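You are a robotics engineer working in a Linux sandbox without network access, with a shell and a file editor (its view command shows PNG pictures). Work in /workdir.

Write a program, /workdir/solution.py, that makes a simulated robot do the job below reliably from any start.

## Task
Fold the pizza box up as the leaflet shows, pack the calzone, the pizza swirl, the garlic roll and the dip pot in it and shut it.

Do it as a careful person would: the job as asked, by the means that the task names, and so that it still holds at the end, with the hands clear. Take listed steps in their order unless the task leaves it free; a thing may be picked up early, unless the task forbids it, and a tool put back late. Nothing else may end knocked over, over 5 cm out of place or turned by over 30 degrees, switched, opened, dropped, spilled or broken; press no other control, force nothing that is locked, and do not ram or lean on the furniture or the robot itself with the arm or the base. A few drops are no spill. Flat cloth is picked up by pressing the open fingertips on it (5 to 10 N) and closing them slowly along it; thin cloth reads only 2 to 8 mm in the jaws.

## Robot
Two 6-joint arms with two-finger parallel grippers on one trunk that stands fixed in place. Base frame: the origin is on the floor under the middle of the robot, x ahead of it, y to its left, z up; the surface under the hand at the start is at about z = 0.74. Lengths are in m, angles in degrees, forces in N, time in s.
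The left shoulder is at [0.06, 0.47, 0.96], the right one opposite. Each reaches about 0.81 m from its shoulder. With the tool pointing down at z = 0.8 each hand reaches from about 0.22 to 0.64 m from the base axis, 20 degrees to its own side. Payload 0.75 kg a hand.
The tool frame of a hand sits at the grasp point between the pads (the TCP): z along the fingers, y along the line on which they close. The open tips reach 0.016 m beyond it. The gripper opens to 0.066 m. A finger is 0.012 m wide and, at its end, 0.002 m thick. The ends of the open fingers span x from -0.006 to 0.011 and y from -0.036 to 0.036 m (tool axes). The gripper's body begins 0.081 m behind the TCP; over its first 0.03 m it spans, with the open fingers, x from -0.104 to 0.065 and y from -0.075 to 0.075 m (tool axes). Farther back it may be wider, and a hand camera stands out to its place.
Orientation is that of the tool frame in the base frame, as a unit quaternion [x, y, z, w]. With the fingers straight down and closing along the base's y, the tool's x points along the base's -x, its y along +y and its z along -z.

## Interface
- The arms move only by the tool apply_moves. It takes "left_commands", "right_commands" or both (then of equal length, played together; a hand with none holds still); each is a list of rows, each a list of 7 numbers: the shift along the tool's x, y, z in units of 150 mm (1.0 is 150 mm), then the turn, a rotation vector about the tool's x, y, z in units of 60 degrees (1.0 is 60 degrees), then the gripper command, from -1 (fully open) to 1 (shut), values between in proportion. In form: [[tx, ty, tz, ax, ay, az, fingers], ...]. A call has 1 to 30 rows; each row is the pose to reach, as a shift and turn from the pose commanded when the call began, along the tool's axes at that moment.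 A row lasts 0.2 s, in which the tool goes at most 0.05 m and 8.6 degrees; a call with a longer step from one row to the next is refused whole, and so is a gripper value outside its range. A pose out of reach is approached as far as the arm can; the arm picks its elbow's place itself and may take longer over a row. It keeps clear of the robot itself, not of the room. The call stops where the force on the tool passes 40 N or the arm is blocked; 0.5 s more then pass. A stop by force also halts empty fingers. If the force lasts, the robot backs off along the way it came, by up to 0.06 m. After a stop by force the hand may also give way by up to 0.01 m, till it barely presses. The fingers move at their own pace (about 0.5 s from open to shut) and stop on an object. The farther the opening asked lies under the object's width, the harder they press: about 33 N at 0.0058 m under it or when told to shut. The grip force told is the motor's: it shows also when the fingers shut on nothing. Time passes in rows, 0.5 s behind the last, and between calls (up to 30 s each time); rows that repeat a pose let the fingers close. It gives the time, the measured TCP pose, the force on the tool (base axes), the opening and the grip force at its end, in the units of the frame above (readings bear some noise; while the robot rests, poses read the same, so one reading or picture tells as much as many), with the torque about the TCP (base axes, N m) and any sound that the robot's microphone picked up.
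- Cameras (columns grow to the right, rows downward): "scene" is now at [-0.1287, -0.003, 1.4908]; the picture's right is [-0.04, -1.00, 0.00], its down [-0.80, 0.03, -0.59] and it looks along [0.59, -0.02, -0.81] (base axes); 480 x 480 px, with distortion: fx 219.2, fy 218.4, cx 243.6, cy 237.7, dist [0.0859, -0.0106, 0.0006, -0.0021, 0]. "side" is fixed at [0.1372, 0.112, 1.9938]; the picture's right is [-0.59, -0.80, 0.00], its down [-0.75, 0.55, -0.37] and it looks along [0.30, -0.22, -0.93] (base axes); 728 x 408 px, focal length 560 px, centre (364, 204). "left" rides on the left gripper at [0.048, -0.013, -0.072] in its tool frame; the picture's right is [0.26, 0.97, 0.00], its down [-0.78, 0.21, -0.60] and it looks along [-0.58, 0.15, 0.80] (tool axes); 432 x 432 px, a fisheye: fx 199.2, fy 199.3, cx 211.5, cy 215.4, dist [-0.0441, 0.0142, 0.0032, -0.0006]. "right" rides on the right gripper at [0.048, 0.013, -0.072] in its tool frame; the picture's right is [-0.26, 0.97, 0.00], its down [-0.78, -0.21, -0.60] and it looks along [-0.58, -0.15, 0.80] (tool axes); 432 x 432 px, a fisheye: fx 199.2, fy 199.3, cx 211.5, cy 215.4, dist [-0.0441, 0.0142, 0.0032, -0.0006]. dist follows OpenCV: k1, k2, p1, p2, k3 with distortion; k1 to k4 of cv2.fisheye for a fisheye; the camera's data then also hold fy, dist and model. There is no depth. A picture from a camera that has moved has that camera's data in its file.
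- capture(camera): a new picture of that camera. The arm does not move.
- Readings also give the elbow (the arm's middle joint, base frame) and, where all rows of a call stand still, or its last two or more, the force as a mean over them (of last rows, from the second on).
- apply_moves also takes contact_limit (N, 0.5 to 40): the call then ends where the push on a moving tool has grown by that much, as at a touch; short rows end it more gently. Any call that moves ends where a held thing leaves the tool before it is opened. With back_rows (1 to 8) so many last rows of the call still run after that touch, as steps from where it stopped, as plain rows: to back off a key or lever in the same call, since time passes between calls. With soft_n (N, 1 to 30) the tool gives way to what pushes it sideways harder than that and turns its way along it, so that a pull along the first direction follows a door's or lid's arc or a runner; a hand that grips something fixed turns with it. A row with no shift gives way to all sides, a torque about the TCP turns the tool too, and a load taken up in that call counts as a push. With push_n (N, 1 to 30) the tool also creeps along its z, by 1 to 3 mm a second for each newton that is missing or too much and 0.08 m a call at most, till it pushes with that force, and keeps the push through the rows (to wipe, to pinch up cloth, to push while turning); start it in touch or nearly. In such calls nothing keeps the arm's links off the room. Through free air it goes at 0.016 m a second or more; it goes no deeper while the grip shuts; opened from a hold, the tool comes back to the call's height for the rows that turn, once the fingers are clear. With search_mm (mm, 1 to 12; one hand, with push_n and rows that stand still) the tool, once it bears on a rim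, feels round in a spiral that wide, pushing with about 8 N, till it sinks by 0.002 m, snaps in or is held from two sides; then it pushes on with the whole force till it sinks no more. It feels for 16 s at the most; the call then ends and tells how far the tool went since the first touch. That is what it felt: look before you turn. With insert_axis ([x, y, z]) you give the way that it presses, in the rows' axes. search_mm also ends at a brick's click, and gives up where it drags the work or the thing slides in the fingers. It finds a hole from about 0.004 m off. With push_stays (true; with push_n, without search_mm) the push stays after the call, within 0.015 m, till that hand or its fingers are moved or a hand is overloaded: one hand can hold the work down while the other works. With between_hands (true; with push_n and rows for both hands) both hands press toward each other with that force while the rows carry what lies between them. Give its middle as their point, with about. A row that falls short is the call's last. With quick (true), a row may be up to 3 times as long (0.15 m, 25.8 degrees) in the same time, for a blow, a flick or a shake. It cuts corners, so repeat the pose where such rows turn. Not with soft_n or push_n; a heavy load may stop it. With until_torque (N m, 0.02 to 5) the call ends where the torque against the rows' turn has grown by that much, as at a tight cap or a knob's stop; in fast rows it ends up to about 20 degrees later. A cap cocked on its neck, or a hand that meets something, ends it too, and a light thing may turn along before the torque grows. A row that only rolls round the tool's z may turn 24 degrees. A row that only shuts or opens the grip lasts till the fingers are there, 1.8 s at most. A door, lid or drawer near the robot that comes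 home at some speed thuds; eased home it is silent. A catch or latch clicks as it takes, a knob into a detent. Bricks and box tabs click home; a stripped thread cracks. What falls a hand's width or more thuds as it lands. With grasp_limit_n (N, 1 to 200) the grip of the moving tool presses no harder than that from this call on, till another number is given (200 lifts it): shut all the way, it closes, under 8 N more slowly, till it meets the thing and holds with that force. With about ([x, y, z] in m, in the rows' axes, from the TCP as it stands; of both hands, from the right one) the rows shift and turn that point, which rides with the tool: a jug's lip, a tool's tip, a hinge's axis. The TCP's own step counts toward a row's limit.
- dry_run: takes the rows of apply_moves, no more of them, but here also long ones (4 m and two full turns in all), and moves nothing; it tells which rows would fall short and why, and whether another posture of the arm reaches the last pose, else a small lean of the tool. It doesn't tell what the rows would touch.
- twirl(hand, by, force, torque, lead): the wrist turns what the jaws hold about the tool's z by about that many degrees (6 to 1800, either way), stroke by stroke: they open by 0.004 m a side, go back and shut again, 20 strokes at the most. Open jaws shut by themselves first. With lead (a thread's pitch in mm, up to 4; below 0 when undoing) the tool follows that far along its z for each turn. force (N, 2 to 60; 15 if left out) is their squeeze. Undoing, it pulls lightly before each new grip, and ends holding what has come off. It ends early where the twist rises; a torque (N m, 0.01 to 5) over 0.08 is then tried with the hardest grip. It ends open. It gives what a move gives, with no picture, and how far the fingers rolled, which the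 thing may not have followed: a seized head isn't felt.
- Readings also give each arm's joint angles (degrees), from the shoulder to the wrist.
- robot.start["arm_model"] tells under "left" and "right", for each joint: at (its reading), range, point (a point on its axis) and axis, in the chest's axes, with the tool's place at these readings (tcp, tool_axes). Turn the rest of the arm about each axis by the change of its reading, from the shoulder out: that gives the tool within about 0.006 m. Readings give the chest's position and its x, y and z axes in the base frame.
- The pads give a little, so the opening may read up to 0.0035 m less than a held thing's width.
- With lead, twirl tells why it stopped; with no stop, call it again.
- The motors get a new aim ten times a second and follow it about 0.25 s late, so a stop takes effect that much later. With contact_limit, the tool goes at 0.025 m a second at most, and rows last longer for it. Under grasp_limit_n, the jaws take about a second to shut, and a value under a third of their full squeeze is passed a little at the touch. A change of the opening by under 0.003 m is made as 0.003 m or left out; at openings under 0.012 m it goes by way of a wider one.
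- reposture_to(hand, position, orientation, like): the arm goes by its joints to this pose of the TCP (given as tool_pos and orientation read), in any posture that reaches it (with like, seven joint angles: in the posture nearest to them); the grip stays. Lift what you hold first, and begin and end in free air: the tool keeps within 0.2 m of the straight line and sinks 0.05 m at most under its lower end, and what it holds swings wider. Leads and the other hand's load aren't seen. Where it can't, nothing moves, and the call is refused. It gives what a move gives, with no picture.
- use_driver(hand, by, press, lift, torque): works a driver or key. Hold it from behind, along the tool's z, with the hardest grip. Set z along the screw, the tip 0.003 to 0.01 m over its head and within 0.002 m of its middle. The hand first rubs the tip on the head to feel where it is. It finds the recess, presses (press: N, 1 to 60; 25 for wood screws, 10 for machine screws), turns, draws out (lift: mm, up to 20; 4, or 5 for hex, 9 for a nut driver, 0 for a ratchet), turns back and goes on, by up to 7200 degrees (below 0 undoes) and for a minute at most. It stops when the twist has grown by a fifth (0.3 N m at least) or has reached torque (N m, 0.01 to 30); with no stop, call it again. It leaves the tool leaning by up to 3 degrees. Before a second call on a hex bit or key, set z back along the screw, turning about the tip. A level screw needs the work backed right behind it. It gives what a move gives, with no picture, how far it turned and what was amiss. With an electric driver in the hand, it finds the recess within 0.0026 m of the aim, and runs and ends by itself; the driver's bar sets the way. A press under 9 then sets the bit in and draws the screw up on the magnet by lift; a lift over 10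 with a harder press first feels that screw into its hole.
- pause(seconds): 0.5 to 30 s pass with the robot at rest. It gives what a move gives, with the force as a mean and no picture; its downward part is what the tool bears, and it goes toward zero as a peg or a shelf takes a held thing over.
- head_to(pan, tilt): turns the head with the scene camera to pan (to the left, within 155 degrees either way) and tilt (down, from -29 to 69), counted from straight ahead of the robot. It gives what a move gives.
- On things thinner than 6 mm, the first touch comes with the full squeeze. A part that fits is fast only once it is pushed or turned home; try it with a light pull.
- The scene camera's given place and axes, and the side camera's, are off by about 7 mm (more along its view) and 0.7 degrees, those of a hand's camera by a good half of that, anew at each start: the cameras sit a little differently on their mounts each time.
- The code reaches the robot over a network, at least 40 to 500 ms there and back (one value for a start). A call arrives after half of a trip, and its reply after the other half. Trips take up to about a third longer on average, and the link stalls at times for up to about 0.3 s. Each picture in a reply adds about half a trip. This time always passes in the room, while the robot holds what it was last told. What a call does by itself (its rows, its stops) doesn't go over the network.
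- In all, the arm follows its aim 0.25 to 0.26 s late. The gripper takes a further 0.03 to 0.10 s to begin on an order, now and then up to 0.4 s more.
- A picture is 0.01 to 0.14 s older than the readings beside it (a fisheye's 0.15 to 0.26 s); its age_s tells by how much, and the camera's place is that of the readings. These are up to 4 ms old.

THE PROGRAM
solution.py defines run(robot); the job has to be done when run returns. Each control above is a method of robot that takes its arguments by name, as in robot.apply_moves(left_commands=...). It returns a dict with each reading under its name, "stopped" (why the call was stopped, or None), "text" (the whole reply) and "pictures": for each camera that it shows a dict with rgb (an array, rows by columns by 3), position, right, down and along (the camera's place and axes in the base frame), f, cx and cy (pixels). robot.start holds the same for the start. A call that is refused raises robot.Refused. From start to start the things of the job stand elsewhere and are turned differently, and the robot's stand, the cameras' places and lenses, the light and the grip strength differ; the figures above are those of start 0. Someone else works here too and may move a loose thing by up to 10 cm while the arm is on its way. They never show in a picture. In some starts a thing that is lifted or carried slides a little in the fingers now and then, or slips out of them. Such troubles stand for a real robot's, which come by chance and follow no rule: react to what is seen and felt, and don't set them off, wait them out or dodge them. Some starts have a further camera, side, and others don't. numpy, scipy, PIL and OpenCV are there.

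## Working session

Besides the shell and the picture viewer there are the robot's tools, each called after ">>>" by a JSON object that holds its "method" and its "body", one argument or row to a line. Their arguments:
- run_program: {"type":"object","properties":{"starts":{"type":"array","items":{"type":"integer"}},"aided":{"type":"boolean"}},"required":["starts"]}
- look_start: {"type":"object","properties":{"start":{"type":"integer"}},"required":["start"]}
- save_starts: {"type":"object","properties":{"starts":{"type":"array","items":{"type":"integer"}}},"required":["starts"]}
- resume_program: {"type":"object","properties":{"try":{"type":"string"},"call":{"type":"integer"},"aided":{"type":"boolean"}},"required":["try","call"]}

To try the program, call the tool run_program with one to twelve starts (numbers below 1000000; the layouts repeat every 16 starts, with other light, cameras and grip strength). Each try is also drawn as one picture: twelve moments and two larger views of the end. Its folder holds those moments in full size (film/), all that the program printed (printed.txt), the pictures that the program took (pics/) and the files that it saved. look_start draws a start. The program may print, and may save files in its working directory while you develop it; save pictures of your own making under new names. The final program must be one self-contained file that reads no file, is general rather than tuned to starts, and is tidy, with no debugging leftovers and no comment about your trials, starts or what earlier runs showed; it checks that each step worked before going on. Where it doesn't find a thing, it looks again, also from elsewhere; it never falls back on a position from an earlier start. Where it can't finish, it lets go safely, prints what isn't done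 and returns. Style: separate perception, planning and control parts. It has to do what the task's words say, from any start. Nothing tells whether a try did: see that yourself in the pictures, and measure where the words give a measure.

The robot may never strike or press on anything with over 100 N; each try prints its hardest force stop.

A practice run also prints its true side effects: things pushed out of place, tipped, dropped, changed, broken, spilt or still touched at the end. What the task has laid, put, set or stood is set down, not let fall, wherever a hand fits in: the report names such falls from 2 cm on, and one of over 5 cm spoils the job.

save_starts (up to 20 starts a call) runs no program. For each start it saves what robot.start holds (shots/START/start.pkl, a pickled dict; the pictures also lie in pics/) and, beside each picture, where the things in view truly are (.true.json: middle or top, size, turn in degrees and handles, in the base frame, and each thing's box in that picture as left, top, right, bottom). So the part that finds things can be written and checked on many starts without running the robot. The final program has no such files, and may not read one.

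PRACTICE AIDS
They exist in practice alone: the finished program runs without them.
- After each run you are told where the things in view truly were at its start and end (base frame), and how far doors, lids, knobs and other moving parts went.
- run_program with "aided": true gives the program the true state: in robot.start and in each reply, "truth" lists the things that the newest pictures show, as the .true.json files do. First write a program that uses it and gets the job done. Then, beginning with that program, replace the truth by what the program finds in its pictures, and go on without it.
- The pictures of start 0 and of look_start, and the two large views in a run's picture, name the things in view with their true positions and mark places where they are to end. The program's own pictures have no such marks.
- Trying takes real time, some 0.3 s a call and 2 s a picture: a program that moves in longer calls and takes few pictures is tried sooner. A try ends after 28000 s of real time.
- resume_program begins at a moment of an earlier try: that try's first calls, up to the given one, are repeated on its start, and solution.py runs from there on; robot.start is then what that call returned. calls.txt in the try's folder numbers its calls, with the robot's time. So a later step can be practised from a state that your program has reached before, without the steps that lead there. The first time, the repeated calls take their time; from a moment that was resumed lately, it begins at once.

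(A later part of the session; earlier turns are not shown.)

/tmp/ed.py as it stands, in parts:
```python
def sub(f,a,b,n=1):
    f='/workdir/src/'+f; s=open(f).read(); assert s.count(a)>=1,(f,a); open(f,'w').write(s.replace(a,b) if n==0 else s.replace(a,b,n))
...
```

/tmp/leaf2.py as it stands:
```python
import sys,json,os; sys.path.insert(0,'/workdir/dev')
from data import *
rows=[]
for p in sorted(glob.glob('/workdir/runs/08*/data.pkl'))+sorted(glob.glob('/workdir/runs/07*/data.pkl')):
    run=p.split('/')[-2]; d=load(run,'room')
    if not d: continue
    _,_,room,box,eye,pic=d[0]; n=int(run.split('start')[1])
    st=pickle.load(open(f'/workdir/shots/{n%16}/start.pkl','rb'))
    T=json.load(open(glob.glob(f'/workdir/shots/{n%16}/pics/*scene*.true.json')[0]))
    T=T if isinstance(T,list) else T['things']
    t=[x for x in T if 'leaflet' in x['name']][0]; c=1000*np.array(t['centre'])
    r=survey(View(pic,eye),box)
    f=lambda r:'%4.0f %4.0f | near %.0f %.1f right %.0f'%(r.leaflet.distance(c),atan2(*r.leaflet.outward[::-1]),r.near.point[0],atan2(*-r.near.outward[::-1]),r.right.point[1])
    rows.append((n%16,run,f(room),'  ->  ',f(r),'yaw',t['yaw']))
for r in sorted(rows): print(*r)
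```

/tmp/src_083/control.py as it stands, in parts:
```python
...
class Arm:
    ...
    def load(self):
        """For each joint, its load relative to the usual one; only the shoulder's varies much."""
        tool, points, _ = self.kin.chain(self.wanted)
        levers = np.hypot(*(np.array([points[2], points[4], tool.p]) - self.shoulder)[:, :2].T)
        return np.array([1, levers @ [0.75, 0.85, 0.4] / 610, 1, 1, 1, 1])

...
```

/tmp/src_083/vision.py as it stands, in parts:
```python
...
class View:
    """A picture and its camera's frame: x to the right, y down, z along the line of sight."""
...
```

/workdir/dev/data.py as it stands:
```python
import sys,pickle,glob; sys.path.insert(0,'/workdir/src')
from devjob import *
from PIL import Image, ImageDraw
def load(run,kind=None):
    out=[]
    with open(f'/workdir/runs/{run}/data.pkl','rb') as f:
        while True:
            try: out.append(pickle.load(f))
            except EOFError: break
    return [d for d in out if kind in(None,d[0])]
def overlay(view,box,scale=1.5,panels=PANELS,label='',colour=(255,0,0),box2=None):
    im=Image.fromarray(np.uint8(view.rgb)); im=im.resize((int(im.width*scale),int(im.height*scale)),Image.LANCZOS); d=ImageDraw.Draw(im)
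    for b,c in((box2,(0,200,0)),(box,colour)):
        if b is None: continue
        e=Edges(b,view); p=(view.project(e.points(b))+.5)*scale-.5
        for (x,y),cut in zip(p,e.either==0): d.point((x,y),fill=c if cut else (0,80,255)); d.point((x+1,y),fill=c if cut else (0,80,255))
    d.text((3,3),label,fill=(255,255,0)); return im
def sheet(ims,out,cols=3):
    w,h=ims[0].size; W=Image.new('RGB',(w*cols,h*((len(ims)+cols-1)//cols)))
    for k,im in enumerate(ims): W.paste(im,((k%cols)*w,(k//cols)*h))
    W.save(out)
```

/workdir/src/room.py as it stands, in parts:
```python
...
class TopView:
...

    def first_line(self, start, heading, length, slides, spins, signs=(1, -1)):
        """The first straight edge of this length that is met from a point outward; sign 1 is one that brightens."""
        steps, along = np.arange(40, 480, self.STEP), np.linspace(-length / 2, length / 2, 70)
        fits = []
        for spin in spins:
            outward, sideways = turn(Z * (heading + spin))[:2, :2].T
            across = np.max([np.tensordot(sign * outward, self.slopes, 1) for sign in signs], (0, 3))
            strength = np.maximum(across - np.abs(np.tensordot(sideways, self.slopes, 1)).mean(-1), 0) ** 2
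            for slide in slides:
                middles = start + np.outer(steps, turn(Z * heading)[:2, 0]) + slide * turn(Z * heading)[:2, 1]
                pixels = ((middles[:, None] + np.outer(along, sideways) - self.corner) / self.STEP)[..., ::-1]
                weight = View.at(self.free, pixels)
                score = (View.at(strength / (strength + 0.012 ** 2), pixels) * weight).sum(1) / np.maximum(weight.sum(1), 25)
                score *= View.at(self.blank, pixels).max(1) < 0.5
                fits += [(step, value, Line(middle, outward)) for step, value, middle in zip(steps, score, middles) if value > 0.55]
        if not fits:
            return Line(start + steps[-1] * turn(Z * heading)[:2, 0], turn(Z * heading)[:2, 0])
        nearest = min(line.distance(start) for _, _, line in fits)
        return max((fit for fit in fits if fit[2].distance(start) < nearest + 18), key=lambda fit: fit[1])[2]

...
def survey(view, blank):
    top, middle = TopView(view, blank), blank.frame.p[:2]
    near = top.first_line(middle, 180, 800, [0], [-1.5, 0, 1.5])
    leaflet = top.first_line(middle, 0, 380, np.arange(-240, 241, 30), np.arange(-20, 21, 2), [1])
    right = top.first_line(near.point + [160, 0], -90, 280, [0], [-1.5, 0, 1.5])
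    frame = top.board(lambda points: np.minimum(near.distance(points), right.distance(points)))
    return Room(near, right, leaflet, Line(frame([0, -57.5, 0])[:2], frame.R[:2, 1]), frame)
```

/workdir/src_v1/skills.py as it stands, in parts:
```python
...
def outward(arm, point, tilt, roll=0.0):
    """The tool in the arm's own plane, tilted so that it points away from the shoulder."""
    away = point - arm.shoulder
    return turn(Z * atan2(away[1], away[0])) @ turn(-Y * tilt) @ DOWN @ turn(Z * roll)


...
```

```bash
cd /workdir; cat shots/10/pics/*scene*.true.json | head -c 2500; cat src/aided.py src/harness.py
```

```text
{"time_s": 0.0, "things": [{"name": "pizza box", "centre": [0.366, -0.258, 0.741], "size": [0.183, 0.193, 0.003], "yaw": -176.0, "tilt": 0, "foot_top_z": [0.74, 0.743], "box": [217, 213, 279, 262]}, {"name": "calzone", "centre": [0.264, 0.057, 0.762], "size": [0.086, 0.042, 0.023], "yaw": -87.0, "tilt": 0, "foot_top_z": [0.75, 0.773], "box": [164, 276, 189, 294]}, {"name": "pizza box inside", "top": [0.366, -0.259, 0.743], "size": [0.156, 0.156], "yaw": -176.0}, {"name": "pizza swirl", "centre": [0.344, 0.053, 0.76], "size": [0.051, 0.051, 0.02], "yaw": -53.0, "tilt": 0, "foot_top_z": [0.75, 0.77], "box": [163, 257, 178, 271]}, {"name": "garlic roll", "centre": [0.424, 0.05, 0.762], "size": [0.049, 0.049, 0.024], "yaw": -93.0, "tilt": 0, "foot_top_z": [0.75, 0.774], "box": [160, 241, 174, 252]}, {"name": "dip pot", "centre": [0.501, 0.046, 0.762], "size": [0.047, 0.047, 0.024], "yaw": -83.0, "tilt": 0, "foot_top_z": [0.75, 0.774], "box": [157, 225, 170, 236]}, {"name": "pizza box left side", "centre": [0.482, -0.25, 0.741], "moves": "turns", "axis": [0.06, -1.0, 0.0], "pivot": [0.457, -0.252, 0.741], "now": 0.0, "shut_open": [90.0, 0.0], "box":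 [213, 206, 256, 227]}, {"name": "pizza box front wall", "centre": [0.359, -0.137, 0.741], "moves": "turns", "axis": [1.0, 0.06, 0.0], "pivot": [0.36, -0.161, 0.741], "now": -0.0, "shut_open": [90.0, 0.0], "box": [206, 228, 235, 268]}, {"name": "cooling board", "centre": [0.384, 0.052, 0.745], "size": [0.115, 0.33, 0.01], "yaw": -93.0, "tilt": 0, "foot_top_z": [0.74, 0.75], "box": [149, 221, 195, 302]}, {"name": "pizza box right side", "centre": [0.251, -0.265, 0.741], "moves": "turns", "axis": [-0.06, 1.0, 0.0], "pivot": [0.275, -0.263, 0.741], "now": 0.0, "shut_open": [90.0, 0.0], "box": [236, 244, 284, 272]}, {"name": "pizza box back wall", "centre": [0.374, -0.378, 0.741], "moves": "turns", "axis": [-1.0, -0.06, 0.0], "pivot": [0.372, -0.354, 0.741], "now": -0.0, "shut_open": [90.0, 0.0], "box": [257, 209, 289, 244]}, {"name": "pizza box leaflet", "centre": [0.614, -0.323, 0.873], "size": [0.42, 0.193, 0.265], "yaw": -85.0, "tilt": 0, "foot_top_z": [0.74, 1.005], "box": [178, 126, 288, 222]}, {"name": "pizza box wall top", "centre": [0.357, -0.11, 0.741], "moves": "turns", "axis": [1.0, 0.06, 0.0], "pivot": [0.357, -0.113, 0.741], "now": -0.0, "shut_open": [90.0, 0.0], "box": [205, 232, 222, 267]}, {"name": "pizza box inner wall", "centre": [0.355, -0.083, 0.741], "handles": [[0.354, -0.067, 0.741]], "moves": "tufrom box import *
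from harness import *
TN={'near side':'right side','far side':'left side','near front ear':'right front ear','far front ear':'left front ear','near back ear':'right back ear','far back ear':'left back ear','near wing':'right lid wing','far wing':'left lid wing','flap':'lid flap'}
def now(spy,name): return spy.truth.get(TN.get(name,name),{}).get('now',0.)
def truebox(spy):
    t=spy.truth['pizza box']; c=1000*np.array(t['centre']); yaw=t['yaw']+180
    fresh={x['name'].replace('pizza box ',''):x for x in spy.log[-1][3].get('truth') or []}
    a,b=[fresh.get(n) for n in('right side','left side')]
    if a and b:
        d=np.array(b['pivot'])-a['pivot']; y2=atan2(d[1],d[0]); yaw+=np.clip((y2-yaw+180)%360-180,-.5,.5)
    b=Box(Frame(turn(Z*yaw),[c[0],c[1],TABLE]))
    for n in b.angles: b.angles[n]=now(spy,n)
    return b
import pickle, time, os, sys
from geometry import *
np.set_printoptions(precision=1,suppress=True,linewidth=200)
CAL={9:dict(right=([-0.54,-0.44,0.73,1.77,-0.61,-4.25],[-8.59,-4.99,6.49,-0.28,-0.01,-0.03]),left=([-0.53,-0.06,0.13,0.78,0.65,1.22],[5.79,0.39,-4.85,-0.53,-0.04,-0.1])),
     3:dict(right=([0.63,0.14,0.25,-1.82,-0.63,4.88],[4.2,0.44,-6.61,0.12,-0.7,0.15]),left=([1.49,0.87,-0.95,-3.57,-0.87,-0.87],[3.47,1.76,-4.98,-0.38,0.15,0.3]))}
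SHORT={'right side':'nS','left side':'fS','right front ear':'nFE','left front ear':'fFE','right back ear':'nBE','left back ear':'fBE','front wall':'FW','wall top':'WT','inner wall':'IW','back wall':'BW','lid':'LID','right lid wing':'nW','left lid wing':'fW','lid flap':'FL'}
class Spy:
    def __init__(s,robot,calls=0):
        s.r=robot; s.start=robot.start; s.Refused=robot.Refused; s.calls=calls; s.truth={}; s.log=[]; s.t0=time.time(); s.clock=0; s.note('start',{},robot.start)
    def note(s,name,kw,r):
        for t in r.get('truth') or []: s.truth[t['name'].replace('pizza box ','')]=t
        s.clock=r.get('clock',s.clock); s.log.append((s.calls,name,kw,r))
        L=['STOP '+r['stopped'][:110]] if r.get('stopped') else []
        L+=['TEXT '+l[:110] for l in r.get('text','').split('\n') if any(k in l for k in('sound','heard','short','clear of'))]
        for l in L: print(s.calls,l,file=open('detail.txt','a'))
    def __getattr__(s,name):
        if name.startswith('_'): raise AttributeError(name)
        def f(**kw):
            r=getattr(s.r,name)(**kw); s.calls+=1; s.note(name,kw,r); return r
        return f
    def state(s):
        t=s.truth.get('pizza box')
        if not t: return ''
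        return ' '.join('%s=%.0f'%(SHORT.get(n,n),t['now']) for n,t in s.truth.items() if 'now' in t and abs(t['now'])>0.9)+' box %d %d %d yaw %d tilt %d'%(*[round(1000*v) for v in t['centre']],(t['yaw']+360)%360-180,t['tilt'])
    def show(s,tag,a=None):
        x=''
        if a: f=a.frame; x='%s e%s r%s F%s w%.1f/%.0f'%(a.name[0],f.p-a.aim.frame.p,turn_vector(f.R@a.aim.frame.R.T),np.round(a.force).astype(int),a.width,a.sensed('finger_force'))
        st=s.state(); w=st.split(' box ')[0].split(); new=[k for k in w if k not in getattr(s,'_w',[])]; s._w=w
        print('%d t%.0f %s'%(s.calls,s.clock,tag),x,'|',' '.join(new),'box',st.split(' box ')[-1])
    def save(s):
        pickle.dump(s.log,open('log.pkl','wb')); print('wall',round(time.time()-s.t0))
class P(pickle.Pickler):
    def persistent_id(s,o): return 'robot' if isinstance(o,Spy) else None
class U(pickle.Unpickler):
    def persistent_load(s,i): return s.spy
def checkpoint(spy,job,name):
    P(open(f'ck_{name}.pkl','wb')).dump((spy.calls,spy.truth,job))
def restore(spy,path):
    u=U(open(path,'rb')); u.spy=spy; spy.calls,truth,job=u.load(); spy.truth={**truth,**spy.truth}; return job
```

```bash
cd /workdir; python - <<'E'
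s=open('/tmp/leaf2.py').read()
s=s.replace("t=[x for x in T if 'leaflet' in x['name']][0];","t=([x for x in T if 'leaflet' in x['name']]+[dict(centre=[0,0,0],yaw=0)])[0];")
open('/tmp/leaf2.py','w').write(s)
E
python /tmp/leaf2.py
```

```text
0 071_start0  691    0 | near 278 -0.0 right -638   ->    691    0 | near 266 -0.0 right -638 yaw 0
0 075_start0  690    0 | near 277 -0.0 right -638   ->    690    0 | near 265 -0.0 right -638 yaw 0
0 084_start64  691    0 | near 278 -0.0 right -638   ->    691    0 | near 269 1.5 right -638 yaw 0
1 083_start49  650   -8 | near 218 -0.0 right -590   ->    650   -8 | near 218 -0.0 right -590 yaw 0
1 085_start81  650   -8 | near 217 -0.0 right -589   ->    650   -8 | near 217 -0.0 right -589 yaw 0
2 071_start2  590    0 | near 219 -0.0 right -587   ->    590    0 | near 219 -0.0 right -587 yaw 0
2 084_start66  590    0 | near 216 -0.0 right -584   ->    590    0 | near 216 -0.0 right -587 yaw 0
3 083_start51  619  -18 | near 220 -0.0 right -588   ->    619  -18 | near -104 -0.0 right -645 yaw 0
3 084_start67  622  -18 | near 219 -0.0 right -588   ->    622  -18 | near -105 -0.0 right -645 yaw 0
3 085_start83  622  -18 | near 220 -0.0 right -588   ->    622  -18 | near -104 -0.0 right -645 yaw 0
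4 071_start4  603   -2 | near 222 -0.0 right -539   ->    603   -2 | near -132 -0.0 right -629 yaw 0
4 072_start4  603   -2 | near 222 -0.0 right -539   ->    603   -2 | near -132 -0.0 right -629 yaw 0
4 073_start4  603   -2 | near 221 -0.0 right -539   ->    603   -2 | near -133 -0.0 right -629 yaw 0
4 074_start4  603   -2 | near 221 -0.0 right -536   ->    603   -2 | near -133 -0.0 right -629 yaw 0
4 076_start4  603   -2 | near 221 -0.0 right -539   ->    603   -2 | near -133 -0.0 right -629 yaw 0
4 077_start4  603   -2 | near 222 -0.0 right -539   ->    603   -2 | near -132 -0.0 right -629 yaw 0
4 078_start4  603   -2 | near 222 -0.0 right -536   ->    603   -2 | near -132 -0.0 right -629 yaw 0
4 079_start4  603   -2 | near 222 -0.0 right -536   ->    603   -2 | near -132 -0.0 right -629 yaw 0
4 080_start4  603   -2 | near 221 -0.0 right -535   ->    603   -2 | near -133 -0.0 right -628 yaw 0
4 081_start4  603   -2 | near 221 -0.0 right -539   ->    603   -2 | near -133 -0.0 right -629 yaw 0
4 082_start4  603   -2 | near 224 -0.0 right -539   ->    603   -2 | near -133 -0.0 right -629 yaw 0
4 083_start52  604   -2 | near 219 -0.0 right -535   ->    602   -2 | near -135 -0.0 right -628 yaw 0
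4 085_start84  604   -2 | near 225 -0.0 right -539   ->    604   -2 | near -132 -0.0 right -629 yaw 0
5 071_start5  569   12 | near 226 1.5 right -584   ->    569   12 | near 226 1.5 right -584 yaw 0
5 072_start5  568   12 | near 226 1.5 right -584   ->    568   12 | near 226 1.5 right -584 yaw 0
5 084_start69  570   12 | near 227 1.5 right -581   ->    570   12 | near 227 1.5 right -581 yaw 0
6 083_start54  680   -6 | near 276 1.5 right -531   ->    680   -6 | near 261 -0.0 right -534 yaw 0
6 085_start86  680   -6 | near 278 1.5 right -531   ->    680   -6 | near 263 -0.0 right -534 yaw 0
7 083_start55  639    0 | near 229 -0.0 right -584   ->    639    0 | near -59 -0.0 right -683 yaw 0
7 085_start87  631    2 | near 228 -0.0 right -584   ->    631    2 | near -60 -0.0 right -683 yaw 0
8 071_start8  -94   -4 | near 216 -0.0 right -636   ->    -94   -4 | near -162 -0.0 right -708 yaw -93.0
8 072_start8  -94   -4 | near 216 -0.0 right -636   ->    -94   -4 | near -162 -0.0 right -708 yaw -93.0
8 084_start72  -93   -4 | near 219 -0.0 right -636   ->    -95   -4 | near -162 -0.0 right -708 yaw -93.0
9 083_start57  671    0 | near 219 -0.0 right -586   ->    671    0 | near 219 -0.0 right -586 yaw 0
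9 085_start89  667    0 | near 218 -0.0 right -585   ->    667    0 | near 218 -0.0 right -585 yaw 0
10 071_start10 -110   10 | near 221 -1.5 right -638   ->    -92    2 | near 221 -0.0 right -638 yaw -85.0
10 072_start10 -113   10 | near 221 -1.5 right -639   ->    -92    2 | near 218 -1.5 right -639 yaw -85.0
10 073_start10 -110   10 | near 221 -1.5 right -639   ->    -92    2 | near 218 -1.5 right -639 yaw -85.0
10 074_start10 -110   10 | near 221 -1.5 right -639   ->    -92    2 | near 218 -1.5 right -639 yaw -85.0
10 078_start10 -110   10 | near 220 -1.5 right -638   ->    -92    2 | near 217 -1.5 right -638 yaw -85.0
10 083_start58 -116   12 | near 221 -1.5 right -638   ->    -89    2 | near 218 -1.5 right -638 yaw -85.0
10 084_start74 -106    8 | near 224 -1.5 right -639   ->    -92    2 | near 221 -1.5 right -639 yaw -85.0
10 085_start74 -108   10 | near 220 -1.5 right -641   ->    -91    4 | near 220 -0.0 right -638 yaw -85.0
10 085_start90 -125   18 | near 223 -1.5 right -639   ->    -90    2 | near 217 -1.5 right -639 yaw -85.0
11 083_start59  468   14 | near 222 -0.0 right -636   ->    468   14 | near -183 -0.0 right -672 yaw 0
11 085_start91  467   14 | near 223 -0.0 right -632   ->    467   14 | near -182 -0.0 right -671 yaw 0
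12 084_start76  702  -16 | near 225 -0.0 right -636   ->    702  -16 | near 225 -0.0 right -639 yaw 0
13 071_start13  511    0 | near 218 -0.0 right -535   ->    511    0 | near -157 -0.0 right -652 yaw 0
13 072_start13  511    0 | near 218 -0.0 right -535   ->    511    0 | near -157 -0.0 right -652 yaw 0
13 073_start13  511    0 | near 221 -0.0 right -538   ->    511    0 | near -157 -0.0 right -652 yaw 0
13 074_start13  511    0 | near 218 -0.0 right -535   ->    511    0 | near -157 -0.0 right -652 yaw 0
13 075_start13  511    0 | near 218 -0.0 right -538   ->    511    0 | near -157 -0.0 right -652 yaw 0
13 076_start13  511    0 | near 218 -0.0 right -535   ->    511    0 | near -157 -0.0 right -652 yaw 0
13 077_start13  511    0 | near 221 -0.0 right -535   ->    511    0 | near -157 -0.0 right -652 yaw 0
13 078_start13  511    0 | near 221 -0.0 right -538   ->    511    0 | near -157 -0.0 right -652 yaw 0
13 079_start13  511    0 | near 221 -0.0 right -535   ->    511    0 | near -157 -0.0 right -652 yaw 0
13 080_start13  511    0 | near 218 -0.0 right -535   ->    511    0 | near -157 -0.0 right -652 yaw 0
13 081_start13  512    0 | near 219 -0.0 right -535   ->    512    0 | near -156 -0.0 right -652 yaw 0
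13 082_start13  511    0 | near 218 -0.0 right -538   ->    511    0 | near -157 -0.0 right -652 yaw 0
13 084_start77  502    2 | near 217 -0.0 right -538   ->    502    2 | near -158 -0.0 right -652 yaw 0
14 071_start14  735   -4 | near 279 -0.0 right -493   ->    735   -4 | near -33 -0.0 right -589 yaw 0
14 072_start14  734   -4 | near 279 -0.0 right -493   ->    735   -4 | near -33 -0.0 right -589 yaw 0
14 073_start14  735   -4 | near 279 -0.0 right -493   ->    735   -4 | near -33 -0.0 right -589 yaw 0
14 074_start14  735   -4 | near 280 -0.0 right -494   ->    735   -4 | near -32 -0.0 right -590 yaw 0
14 077_start14  734   -4 | near 279 -0.0 right -493   ->    734   -4 | near -33 -0.0 right -589 yaw 0
14 078_start14  734   -4 | near 279 -0.0 right -494   ->    735   -4 | near -33 -0.0 right -590 yaw 0
14 079_start14  734   -4 | near 279 -0.0 right -493   ->    735   -4 | near -33 -0.0 right -589 yaw 0
14 080_start14  734   -4 | near 279 -0.0 right -493   ->    734   -4 | near -33 -0.0 right -589 yaw 0
14 081_start14  735   -4 | near 280 -0.0 right -493   ->    735   -4 | near -32 -0.0 right -589 yaw 0
14 082_start14  736   -4 | near 280 -0.0 right -494   ->    736   -4 | near -32 -0.0 right -590 yaw 0
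14 084_start78  736   -4 | near 278 -0.0 right -492   ->    736   -4 | near -34 -0.0 right -588 yaw 0
15 084_start79  592  -14 | near 217 -0.0 right -635   ->    592  -14 | near -158 -0.0 right -719 yaw 0
15 085_start79  592  -14 | near 217 -0.0 right -635   ->    592  -14 | near -158 -0.0 right -719 yaw 0
```

```bash
cd /workdir; cat > /tmp/e.py <<'E'
exec(open('/tmp/ed.py').read())
sub('room.py','''slides, spins, signs=(1, -1)):
        """The first straight edge of this length that is met from a point outward; sign 1 is one that brightens."""
''','''slides, spins, standing=False):
        """The first straight edge of this length that is met from a point outward.

        The foot of a standing card brightens outward and does not cross the blank.
        """
        signs = (1,) if standing else (1, -1)
''')
sub('room.py',"""                score *= View.at(self.blank, pixels).max(1) < 0.5
""","""                score *= View.at(self.blank, pixels).max(1) * standing < 0.5
""")
sub('room.py',"np.arange(-20, 21, 2), [1])","np.arange(-20, 21, 2), standing=True)")
E
python /tmp/e.py; python /tmp/leaf2.py | awk '{ if ($3-$12>3 || $12-$3>3 || $7-$16>3|| $16-$7>3) print }'; grep "station\|FAIL\|TEXT\|STOP\|done" runs/085_start74/detail.txt | cut -c1-220
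```

```text
6 085_start86  680   -6 | near 278 1.5 right -531   ->    680   -6 | near 272 -0.0 right -531 yaw 0
10 071_start10 -110   10 | near 221 -1.5 right -638   ->    -92    2 | near 221 -1.5 right -638 yaw -85.0
10 072_start10 -113   10 | near 221 -1.5 right -639   ->    -92    2 | near 221 -1.5 right -639 yaw -85.0
10 073_start10 -110   10 | near 221 -1.5 right -639   ->    -92    2 | near 221 -1.5 right -639 yaw -85.0
10 074_start10 -110   10 | near 221 -1.5 right -639   ->    -92    2 | near 221 -1.5 right -639 yaw -85.0
10 078_start10 -110   10 | near 220 -1.5 right -638   ->    -92    2 | near 220 -1.5 right -638 yaw -85.0
10 083_start58 -116   12 | near 221 -1.5 right -638   ->    -89    2 | near 221 -1.5 right -638 yaw -85.0
10 084_start74 -106    8 | near 224 -1.5 right -639   ->    -92    2 | near 221 -1.5 right -639 yaw -85.0
10 085_start74 -108   10 | near 220 -1.5 right -641   ->    -91    4 | near 220 -1.5 right -638 yaw -85.0
10 085_start90 -125   18 | near 223 -1.5 right -639   ->    -90    2 | near 220 -1.5 right -639 yaw -85.0
69 t128 done survey the table
70 t128 station Prise [ 365.5 -262.4    2.8] -> [ 313.  -233.     2.8]
198 t377 done fold up the far side
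198 t377 station Prise [ 320.6 -295.2   10.1] -> [ 380.  -353.    10.1]
326 t621 done fold up the near side
326 t621 station Ear [ 373.4 -293.6    6.1] -> [ 340. -220.    6.]
370 t702 done turn in the near back ear
389 t742 done turn in the far back ear
397 TEXT right hand out of reach, approached as far as the arm can: row 1 (row 1: the arm would meet the robot's body; 
397 t756 FAIL turn in the near front ear the right arm fell short ['turn_ear', 'reach', 'move'] nS=91 fS=88 nFE=-30 fFE=-10 nBE=84 fBE=84 box 340 -216 742 yaw 7 tilt 0
424 t819 done turn in the near front ear
424 t819 station Ear [ 341.1 -220.7    6.3] -> [ 313. -347.   -8.]
469 t905 done turn in the far front ear
470 t908 station Scoop [ 310.9 -350.4   -8.5] -> [ 347.  -247.    -8.5]
485 t936 station Scoop [ 345.7 -240.5   -6.8] -> [ 367. -253.    6.]
543 t1034 station RollOver [ 365.7 -256.5    6.7] -> [ 326. -167.    2.]
600 TEXT heard: click, click
604 t1135 done lock the front wall
604 t1135 station Prise [ 327.2 -169.6    2. ] -> [ 347. -394.   10.]
654 t1213 station Lever [ 343.1 -391.5    8. ] -> [ 327. -186.   -2.]
754 t1406 done fold the far wing
754 t1406 station Prise [ 337.  -141.3   -2.1] -> [ 340. -334.   18.]
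887 t1644 done fold the near wing
887 t1644 station Prise [ 367.6 -349.4   10.2] -> [ 354. -240.   10.]
967 t1770 station LidLift [ 353.3 -236.     9.8] -> [ 320. -180.    0.]
1016 t1878 done raise the lid
1016 t1878 station Packing [ 320.4 -180.5   -2.1] -> [ 313. -120.    6.]
1037 t1919 station Packing [ 326.8 -130.4   -0.7] -> [ 313. -120.    6.]
1078 STOP stopped in row 5 (left hand): the held thing left the tool; the commanded pose is now the measured one
1127 t2088 done pack the calzone
1159 t2137 done pack the pizza swirl
1191 t2188 done pack the garlic roll
1222 t2236 station Packing [ 313.7 -113.6   -6.9] -> [ 313. -120.    6.]
1241 t2272 station Packing [293.  -96.9  -2.8] -> [ 313.  -106.    -2.8]
1249 STOP stopped in row 6 (right hand): the force on the tool passed its limit at 40 N (the readings are from after the
1249 t2290 FAIL pack the dip pot the right arm stopped in row 6 (right hand): the force on the tool passed its limit at 40 N (the readings are from after the stop); the commanded pose is now the measured one ['pack', 'ap
1252 t2298 station Packing [ 311.3 -103.1   -9. ] -> [ 333. -113.   -9.]
1267 t2326 station Packing [ 340.  -115.9   -9.8] -> [ 313. -120.    6.]
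1288 t2364 station Packing [303.3 -84.4 -10.9] -> [ 333.  -120.   -10.9]
1304 t2398 station Packing [ 329.1 -113.2  -14.2] -> [ 340.  -120.   -14.2]
1322 t2432 done pack the dip pot
1385 t2528 done shut the lid
```

```bash
cd /workdir; awk '$1>=1016 && $1<=1330' runs/085_start74/detail.txt | cut -c1-200; cat dev/log.py; ls runs/085_start74 runs/085_start74/film; cat runs/085_start74/printed.txt | tail -20 | cut -c1-400
```

```text
1016 t1878 FW=89 nS=90 WT=81 fS=90 nFE=-71 BW=40 IW=98 fFE=90 nBE=90 LID=18 nW=90 FL=74 fW=89 fBE=84 box 319 -176 741 yaw -2 tilt 0
1016 t1878 done raise the lid
1016 t1878 station Packing [ 320.4 -180.5   -2.1] -> [ 313. -120.    6.]
1020 t1888 look 1 at [ 319. -176.   -2.] moved [-1.4  4.5  0.1] err [ 0.9 -2.7 -0.4] BW 40(-16) LID 18(-3) FL 74(-0) BAD
1037 t1919 look 1 at [ 326.  -126.    -0.3] moved [13.  -6.  -6.3] err [ 0.8 -4.4 -0.4] BW 35(-2) LID 17(+2) FL 74(-3) 
1037 t1919 station Packing [ 326.8 -130.4   -0.7] -> [ 313. -120.    6.]
1041 t1931 look 1 at [ 326. -126.   -0.] moved [-0.8  4.4  0.7] err [ 5.  -3.7 -0.9] 
1058 t1960 look 1 at [ 316.  -107.    -4.1] moved [  3.   13.  -10.1] err [-6.2 -3.2  1.5] 
1060 t1962 foods
1063 t1967 foods piz [346.  55. 750.] e4 gar [424.  49. 750.] e4 cal [266.  63. 750.] e2
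1066 t1979 foods piz [348.  53. 750.] e7 cal [267.  58. 750.] e6
1072 t1987 ready calzone True off 6
1078 STOP stopped in row 5 (left hand): the held thing left the tool; the commanded pose is now the measured one
1084 t2009 look 1 at [ 316.  -107.    -4.1] moved [ 6.2  3.2 -1.5] err [ 0.7 -3.2 -0.4] 
1086 t2011 foods
1089 t2016 foods piz [347.  55. 750.] e5 gar [423.  49. 750.] e4
1092 t2027 foods piz [347.  55. 750.] e5 gar [426.  50. 750.] e4 dip [503.  43. 750.] e5 cal [288.  45. 750.] e3
1095 t2039 foods piz [349.  52. 750.] e9 gar [417.  55. 750.] e6 cal [289.  45. 750.] e4
1101 t2047 ready calzone False off 4
1105 t2052 foods piz [349.  52. 750.] e9 gar [418.  52. 750.] e5 cal [286.  46. 750.] e2
1110 t2060 ready calzone True off 2
1125 t2086 look 1 at [ 316.  -107.    -4.1] moved [-0.7  3.2  0.4] err [ 1.3 -3.7 -0.5] 
1127 t2088 foods cal [279. -83. 742.] e2
1127 t2088 FW=90 nS=92 WT=81 fS=89 nFE=-76 BW=35 IW=98 fFE=90 nBE=90 LID=17 nW=90 FL=74 fW=89 fBE=90 box 316 -107 741 yaw -4 tilt 0
1127 t2088 done pack the calzone
1130 t2092 look 1 at [ 316.  -107.    -4.1] moved [-1.3  3.7  0.5] err [ 1.4 -3.5 -0.5] 
1132 t2094 foods cal [280. -81. 742.] e3
1135 t2100 foods piz [356.  52. 750.] e8 gar [427.  47. 750.] e7
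1140 t2108 ready pizza swirl True off 8
1157 t2135 look 1 at [ 316.  -107.    -4.1] moved [-1.4  3.5  0.5] err [ 1.2 -3.5 -0.4] 
1159 t2137 foods piz [357. -75. 742.] e7 cal [281. -93. 742.] e10
1159 t2137 FW=90 nS=92 WT=81 fS=89 nFE=-76 BW=35 IW=98 fFE=90 nBE=90 LID=17 nW=90 FL=74 fW=89 fBE=90 box 316 -107 741 yaw -4 tilt 0
1159 t2137 done pack the pizza swirl
1162 t2142 look 1 at [ 316.  -107.    -4.1] moved [-1.2  3.5  0.4] err [ 1.3 -3.4 -0.4] 
1164 t2144 foods piz [359. -74. 742.] e6 cal [280. -80. 742.] e3
1167 t2150 foods dip [504.  43. 750.] e6 gar [423.  50. 750.] e3
1172 t2158 ready garlic roll True off 3
1189 t2186 look 1 at [ 316.  -107.    -4.1] moved [-1.3  3.4  0.4] err [ 1.3 -3.3 -0.4] 
1191 t2188 foods gar [ 351. -147.  742.] e5 piz [359. -74. 742.] e6 cal [279. -79. 742.] e4
1191 t2188 FW=89 nS=92 WT=81 fS=89 nFE=-76 BW=35 IW=98 fFE=90 nBE=90 LID=17 nW=90 FL=74 fW=89 fBE=90 box 316 -107 741 yaw -4 tilt 0
1191 t2188 done pack the garlic roll
1194 t2192 look 1 at [ 316.  -107.    -4.1] moved [-1.3  3.3  0.4] err [ 1.4 -3.5 -0.4] 
1196 t2194 foods gar [ 350. -147.  742.] e5 piz [357. -76. 742.] e7 cal [279. -83. 742.] e2
1199 t2200 foods dip [504.  43. 750.] e6
1205 t2209 ready dip pot True off 6
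1222 t2236 look 1 at [ 311. -110.   -6.] moved [-6.4  0.5 -1.4] err [ 2.7 -3.6 -0.9] 
1222 t2236 station Packing [ 313.7 -113.6   -6.9] -> [ 313. -120.    6.]
1226 t2246 look 1 at [ 311. -110.   -6.] moved [-2.7  3.6  0.9] err [ 1.3 -1.7 -1.4] 
1241 t2272 look 1 at [ 310.  -100.    -7.8] moved [ -3.   20.  -13.8] err [-17.    3.1   5. ] BAD
1241 t2272 station Packing [293.  -96.9  -2.8] -> [ 313.  -106.    -2.8]
1245 t2284 look 1 at [ 310.  -100.    -7.8] moved [17.  -3.1 -5. ] err [ 1.3 -3.1 -1.1] 
1249 STOP stopped in row 6 (right hand): the force on the tool passed its limit at 40 N (the readings are from after the
1249 t2290 FAIL pack the dip pot the right arm stopped in row 6 (right hand): the force on the tool passed its limit at 40 N (the readings are from after the stop); the commanded pose is now the measu
1252 t2298 station Packing [ 311.3 -103.1   -9. ] -> [ 333. -113.   -9.]
1255 t2304 look 1 at [ 310.  -100.    -7.6] moved [-1.3  3.1  1.4] err [ 2.1 -3.8 -0.2] 
1267 t2326 look 1 at [ 338.  -111.    -8.8] moved [-3.1  6.5  1.6] err [ 2.  -4.9 -1. ] 
1267 t2326 station Packing [ 340.  -115.9   -9.8] -> [ 313. -120.    6.]
1271 t2335 look 1 at [ 338.  -111.    -8.8] moved [-2.   4.9  1. ] err [ 1.1 -4.  -1.3] 
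1288 t2364 look 1 at [301.  -81.   -9.7] moved [-12.   39.  -15.7] err [ 2.3 -3.4 -1.1] 
1288 t2364 station Packing [303.3 -84.4 -10.9] -> [ 333.  -120.   -10.9]
1292 t2375 look 1 at [301.  -81.   -9.7] moved [-2.3  3.4  1.1] err [ 1.6 -2.8 -0.7] 
1304 t2398 look 1 at [ 327.  -109.   -13.3] moved [-4.2  9.8 -2.6] err [ 2.1 -4.2 -0.9] 
1304 t2398 station Packing [ 329.1 -113.2  -14.2] -> [ 340.  -120.   -14.2]
1308 t2408 look 1 at [ 327.  -109.   -13.3] moved [-2.1  4.2  0.9] err [ 1.5 -2.4 -0.3] 
1320 t2430 look 1 at [ 338.  -114.   -13.9] moved [-2.   3.6 -0.1] err [ 2.2 -4.4 -1.1] 
1322 t2432 foods gar [ 363. -175.  742.] e5 piz [371. -80. 742.] e7
1322 t2432 FW=90 nS=92 WT=81 fS=91 nFE=-75 BW=33 IW=98 fFE=90 nBE=90 LID=16 nW=90 FL=74 fW=89 fBE=90 box 338 -114 741 yaw -14 tilt 0
1322 t2432 done pack the dip pot
1325 t2440 look 1 at [ 338.  -114.   -13.9] moved [-2.2  4.4  1.1] err [ 0.4 -2.6 -1.3] 
import sys,pickle; sys.path.insert(0,'/workdir/src')
from harness import *
run,a,b=sys.argv[1],int(sys.argv[2]),int(sys.argv[3]); keys=sys.argv[4].split(',') if len(sys.argv)>4 else None
log=pickle.load(open(f'/workdir/runs/{run}/log.pkl','rb')); T={}; last={}; C={}
def rd(r,h): return Frame(Rotation.from_quat(r[h+'_orientation']).as_matrix(),1000*np.array(r[h+'_tool_pos']))
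for c,n,k,r in log:
    for t in r.get('truth') or []: T[SHORT.get(t['name'].replace('pizza box ',''),t['name'])]=t
    for h in('left','right'):
        if h not in C: C[h]=rd(r,h)
        if h+'_commands' in k: w=np.array(k[h+'_commands'][-1]); C[h]=rd(r,h) if r.get('stopped') else C[h]@Frame(turn(60*w[3:6]),150*w[:3])
    if not a<=c<=b or n=='capture':continue
    h='left' if 'left_commands' in k else 'right' if 'right_commands' in k else None
    s=''
    if h:
        p=1000*np.array(r[h+'_tool_pos']); s='%s%d %d,%d,%d F%s w%.0f/%.0f'%(h[0],len(k[h+'_commands']),p[0],p[1],p[2]-740,','.join('%.0f'%v for v in r.get(h+'_mean force',r[h+'_ft_force'])),1000*r[h+'_grip_width'],r[h+'_finger_force'])
        s+=' c%d,%d,%d'%tuple(np.round(C[h].p-p))
    else: s=n+str(k.get('seconds',''))
    cur={q:round(t['now']) for q,t in T.items() if 'now' in t and (not keys or q in keys)}; t=T['pizza box']; cur['box']='%d,%d,%d,y%d,t%d'%(*[round(1000*v) for v in t['centre']],(t['yaw']+360)%360-180,t['tilt'])
    print(c,s,*['%s=%s'%(q,v) for q,v in cur.items() if last.get(q,0)!=v],'STOP' if r.get('stopped') else ''); last=cur
runs/085_start74:
calls.txt
ck_1.pkl
ck_10.pkl
ck_11.pkl
ck_12.pkl
ck_13.pkl
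ck_14.pkl
ck_15.pkl
ck_16.pkl
ck_2.pkl
ck_3.pkl
ck_4.pkl
ck_5.pkl
ck_6.pkl
ck_7.pkl
ck_8.pkl
ck_9.pkl
data.pkl
detail.txt
film
film.png
log.pkl
pics
printed.txt
solution.py

runs/085_start74/film:
00_0s.png
01_73s.png
02_121s.png
03_222s.png
04_444s.png
05_703s.png
06_866s.png
07_1183s.png
08_1622s.png
09_2104s.png
10_2335s.png
11_2528s.png
FAIL turn in the near front ear 397 the right arm fell short move
LOST 1081
FAIL pack the dip pot 1249 the right arm stopped in row 6 (right hand): the force on the tool pas station
1385 t2528 END shut the lid  | FW=89 nS=92 WT=81 fS=90 nFE=-77 BW=87 IW=98 fFE=90 nBE=90 LID=94 nW=90 FL=86 fW=89 fBE=90 box 340 -107 741 yaw -13 tilt 0
wall 1866
```

```bash
cd /workdir; python dev/log.py 085_start74 1020 1037; python dev/log.py 085_start74 1070 1082;  python dev/log.py 085_start74 1205 1250; python - <<'E'
import pickle
log=pickle.load(open('/workdir/runs/085_start74/log.pkl','rb'))
last=None
for c,n,k,r in log:
    if 1060<c<1130:
        for t in r.get('truth') or []:
            if t['name']=='calzone':
                s=str({a:b for a,b in t.items() if a not in('box','name')})
                if s!=last: print(c,s)
                last=s
E
```

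```text
1021 r4 410,-172,80 F1,1,3 w25/0 c2,2,-9 FW=89 nS=90 WT=81 fS=90 nFE=-71 BW=40 IW=98 fFE=90 nBE=90 LID=18 nW=90 FL=74 fW=89 fBE=90 box=319,-176,741,y-2,t0 
1022 r2 411,-173,80 F-7,-4,1 w25/0 c8,2,-5 
1023 r2 411,-173,80 F-6,-5,0 w25/0 c8,3,-2 
1024 r4 413,-174,45 F0,2,3 w25/0 c3,0,-8 
1025 r2 412,-175,45 F9,6,-5 w25/0 c4,5,5 
1026 r2 411,-173,45 F5,3,-6 w25/0 c5,6,6 
1027 r7 410,-172,46 F9,6,0 w2/29 c3,5,3 box=319,-176,742,y-2,t0 
1028 r5 405,-103,50 F-6,-7,0 w2/29 c-3,8,-5 nS=92 box=316,-113,744,y2,t1 
1029 r2 398,-99,47 F6,6,-2 w2/30 c0,6,1 BW=39 box=309,-114,743,y6,t0 
1030 r2 400,-101,49 F-2,-2,-4 w2/30 c6,6,8 box=312,-118,744,y6,t1 
1031 r2 401,-100,46 F-3,-3,3 w2/30 c3,3,-6 box=312,-118,742,y7,t0 
1032 r5 401,-101,45 F-1,-1,-0 w24/0 c4,4,-5 BW=38 box=322,-122,741,y5,t0 
1033 r4 399,-103,104 F1,-0,-6 w24/0 c6,7,11 BW=35 box=326,-126,741,y0,t0 
1034 r24 333,-482,294 F8,0,2 w66/0 c0,-3,-4 LID=17 
1035 l16 305,-42,145 F-6,13,0 w66/0 c1,-2,0 nFE=-76 
1036 pause0.5 
1070 l2 269,74,63 F3,-3,-0 w66/0 c-3,2,-2 FW=90 nS=92 WT=81 fS=89 nFE=-76 BW=35 IW=98 fFE=90 nBE=90 LID=17 nW=90 FL=74 fW=89 fBE=90 box=316,-107,741,y-4,t0 
1071 pause0.5 
1073 l4 265,61,33 F-4,6,4 w66/0 c-1,-1,-3 
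1074 l2 264,61,32 F1,-0,2 w66/0 c-4,3,-5 
1075 l2 261,63,31 F2,-3,0 w66/0 c-3,1,-2 
1076 l10 260,63,30 F3,-4,-0 w43/5 c-2,1,-1 
1077 l5 264,64,88 F2,-1,-6 w43/3 c1,-4,8 
1078 l6 277,-42,86 F1,-4,-0 w19/0 c0,0,0 STOP
1079 l2 272,-74,88 F-7,12,1 w0/10 c1,-2,-5 
1080 l5 273,-75,88 F-5,11,1 w50/0 c0,-1,-5 
1081 l7 275,-74,166 F1,-0,-5 w50/0 c0,-2,14 
1082 l2 318,-30,149 F2,-6,2 w66/0 c0,3,-2 
1206 l4 498,48,27 F-6,8,4 w66/0 c2,-2,-2 FW=89 nS=92 WT=81 fS=89 nFE=-76 BW=35 IW=98 fFE=90 nBE=90 LID=17 nW=90 FL=74 fW=89 fBE=90 box=316,-107,741,y-4,t0 
1207 l2 498,46,27 F-6,8,4 w66/0 c6,2,-2 
1208 l2 499,48,26 F-9,8,4 w66/0 c5,3,-2 
1209 l10 500,48,26 F-4,3,2 w44/4 c4,3,-2 
1210 l5 500,52,84 F0,-1,-6 w44/5 c7,-2,16 
1211 l8 276,-150,83 F-6,15,2 w44/4 c2,0,-3 
1212 l5 274,-151,30 F-4,10,3 w44/4 c3,0,-3 
1213 l2 282,-151,33 F6,-16,-6 w44/4 c3,-3,14 
1214 l2 281,-147,31 F3,-7,-5 w44/4 c-2,-5,13 
1215 l3 281,-150,21 F-6,13,4 w44/5 c-2,-2,-3 
1216 l2 281,-152,22 F1,-2,3 w44/4 c-4,1,-7 
1217 l2 281,-150,21 F-2,7,4 w44/5 c-5,1,-7 box=316,-106,741,y-4,t0 
1218 l5 281,-150,21 F-3,9,4 w55/0 c-5,1,-6 nS=91 box=312,-110,741,y-6,t0 
1219 l7 283,-149,102 F2,-2,-6 w55/0 c-2,-5,17 box=311,-110,741,y-6,t0 
1220 l4 326,-32,147 F8,-15,-1 w66/0 c2,3,10 
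1221 pause0.5 
1223 l15 322,498,295 F6,1,3 w66/0 c1,1,6 
1224 r12 406,-113,132 F-9,-6,0 w66/0 c9,5,-1 
1225 pause0.5 
1227 r4 402,-113,79 F2,1,3 w25/0 c1,3,-5 
1228 r2 401,-112,79 F9,10,-3 w25/0 c7,2,8 
1229 r2 402,-115,81 F-1,0,-6 w25/0 c9,4,11 
1230 r4 403,-114,46 F-0,1,4 w25/0 c5,0,-6 
1231 r7 400,-114,45 F6,3,-5 w2/29 c4,9,8 box=310,-109,742,y-7,t0 
1232 r5 405,-106,49 F-5,-8,1 w3/30 c-2,12,-2 box=316,-106,744,y-3,t1 
1233 r2 406,-104,49 F-2,-9,2 w3/30 c-8,16,-2 box=316,-105,744,y-3,t1 
1234 r2 405,-104,48 F11,4,-3 w4/30 c-14,18,2 fS=90 box=315,-105,743,y-3,t1 
1235 r2 405,-104,46 F-1,-9,1 w4/30 c-14,17,-5 box=315,-104,742,y-3,t0 
1236 r5 395,-97,44 F-1,-6,3 w24/1 c-4,11,-4 FW=90 fS=92 box=315,-102,741,y-4,t0 
1237 r4 387,-91,106 F1,1,-5 w24/0 c7,7,12 nS=92 box=310,-100,741,y-8,t0 
1238 r24 334,-481,297 F8,0,2 w66/0 c-1,-2,-5 
1239 l16 304,-43,148 F-6,13,-0 w66/0 c1,-2,-3 nFE=-80 
1240 pause0.5 
1242 l16 323,499,296 F6,0,2 w66/0 c0,1,5 
1243 r24 282,-92,119 F0,1,4 w66/0 c3,0,-7 
1244 pause0.5 
1246 r5 301,-98,36 F-4,-5,16 w66/1 c8,0,-14 
1247 r2 301,-97,35 F-9,-8,26 w66/1 c14,-8,-22 nFE=-81 
1248 r2 302,-97,33 F-12,-8,33 w66/1 c18,-15,-28 
1249 r7 303,-97,33 F-10,-1,38 w66/0 c0,0,0 STOP
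1250 r4 303,-97,33 F0,-0,3 w66/0 c0,0,0 
1061 {'centre': [0.264, 0.063, 0.762], 'size': [0.086, 0.042, 0.023], 'yaw': -88.0, 'tilt': 0, 'foot_top_z': [0.75, 0.773]}
1076 {'centre': [0.262, 0.063, 0.762], 'size': [0.086, 0.042, 0.023], 'yaw': -88.0, 'tilt': 0, 'foot_top_z': [0.75, 0.773]}
1077 {'centre': [0.264, 0.063, 0.82], 'size': [0.086, 0.042, 0.023], 'yaw': -90.0, 'tilt': 2, 'foot_top_z': [0.808, 0.833]}
1078 {'centre': [0.285, 0.044, 0.762], 'size': [0.086, 0.042, 0.023], 'yaw': -91.0, 'tilt': 0, 'foot_top_z': [0.75, 0.773]}
1114 {'centre': [0.282, 0.046, 0.817], 'size': [0.086, 0.042, 0.023], 'yaw': -92.0, 'tilt': 0, 'foot_top_z': [0.805, 0.829]}
1115 {'centre': [0.279, -0.081, 0.813], 'size': [0.086, 0.042, 0.023], 'yaw': -101.0, 'tilt': 1, 'foot_top_z': [0.8, 0.825]}
1116 {'centre': [0.279, -0.084, 0.761], 'size': [0.086, 0.042, 0.023], 'yaw': -101.0, 'tilt': 1, 'foot_top_z': [0.749, 0.773]}
1117 {'centre': [0.279, -0.084, 0.762], 'size': [0.086, 0.042, 0.023], 'yaw': -101.0, 'tilt': 0, 'foot_top_z': [0.75, 0.774]}
1118 {'centre': [0.281, -0.083, 0.766], 'size': [0.086, 0.042, 0.023], 'yaw': -101.0, 'tilt': 1, 'foot_top_z': [0.754, 0.778]}
1119 {'centre': [0.279, -0.082, 0.755], 'size': [0.086, 0.042, 0.023], 'yaw': -101.0, 'tilt': 0, 'foot_top_z': [0.743, 0.766]}
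1120 {'centre': [0.279, -0.083, 0.755], 'size': [0.086, 0.042, 0.023], 'yaw': -101.0, 'tilt': 0, 'foot_top_z': [0.743, 0.766]}
```

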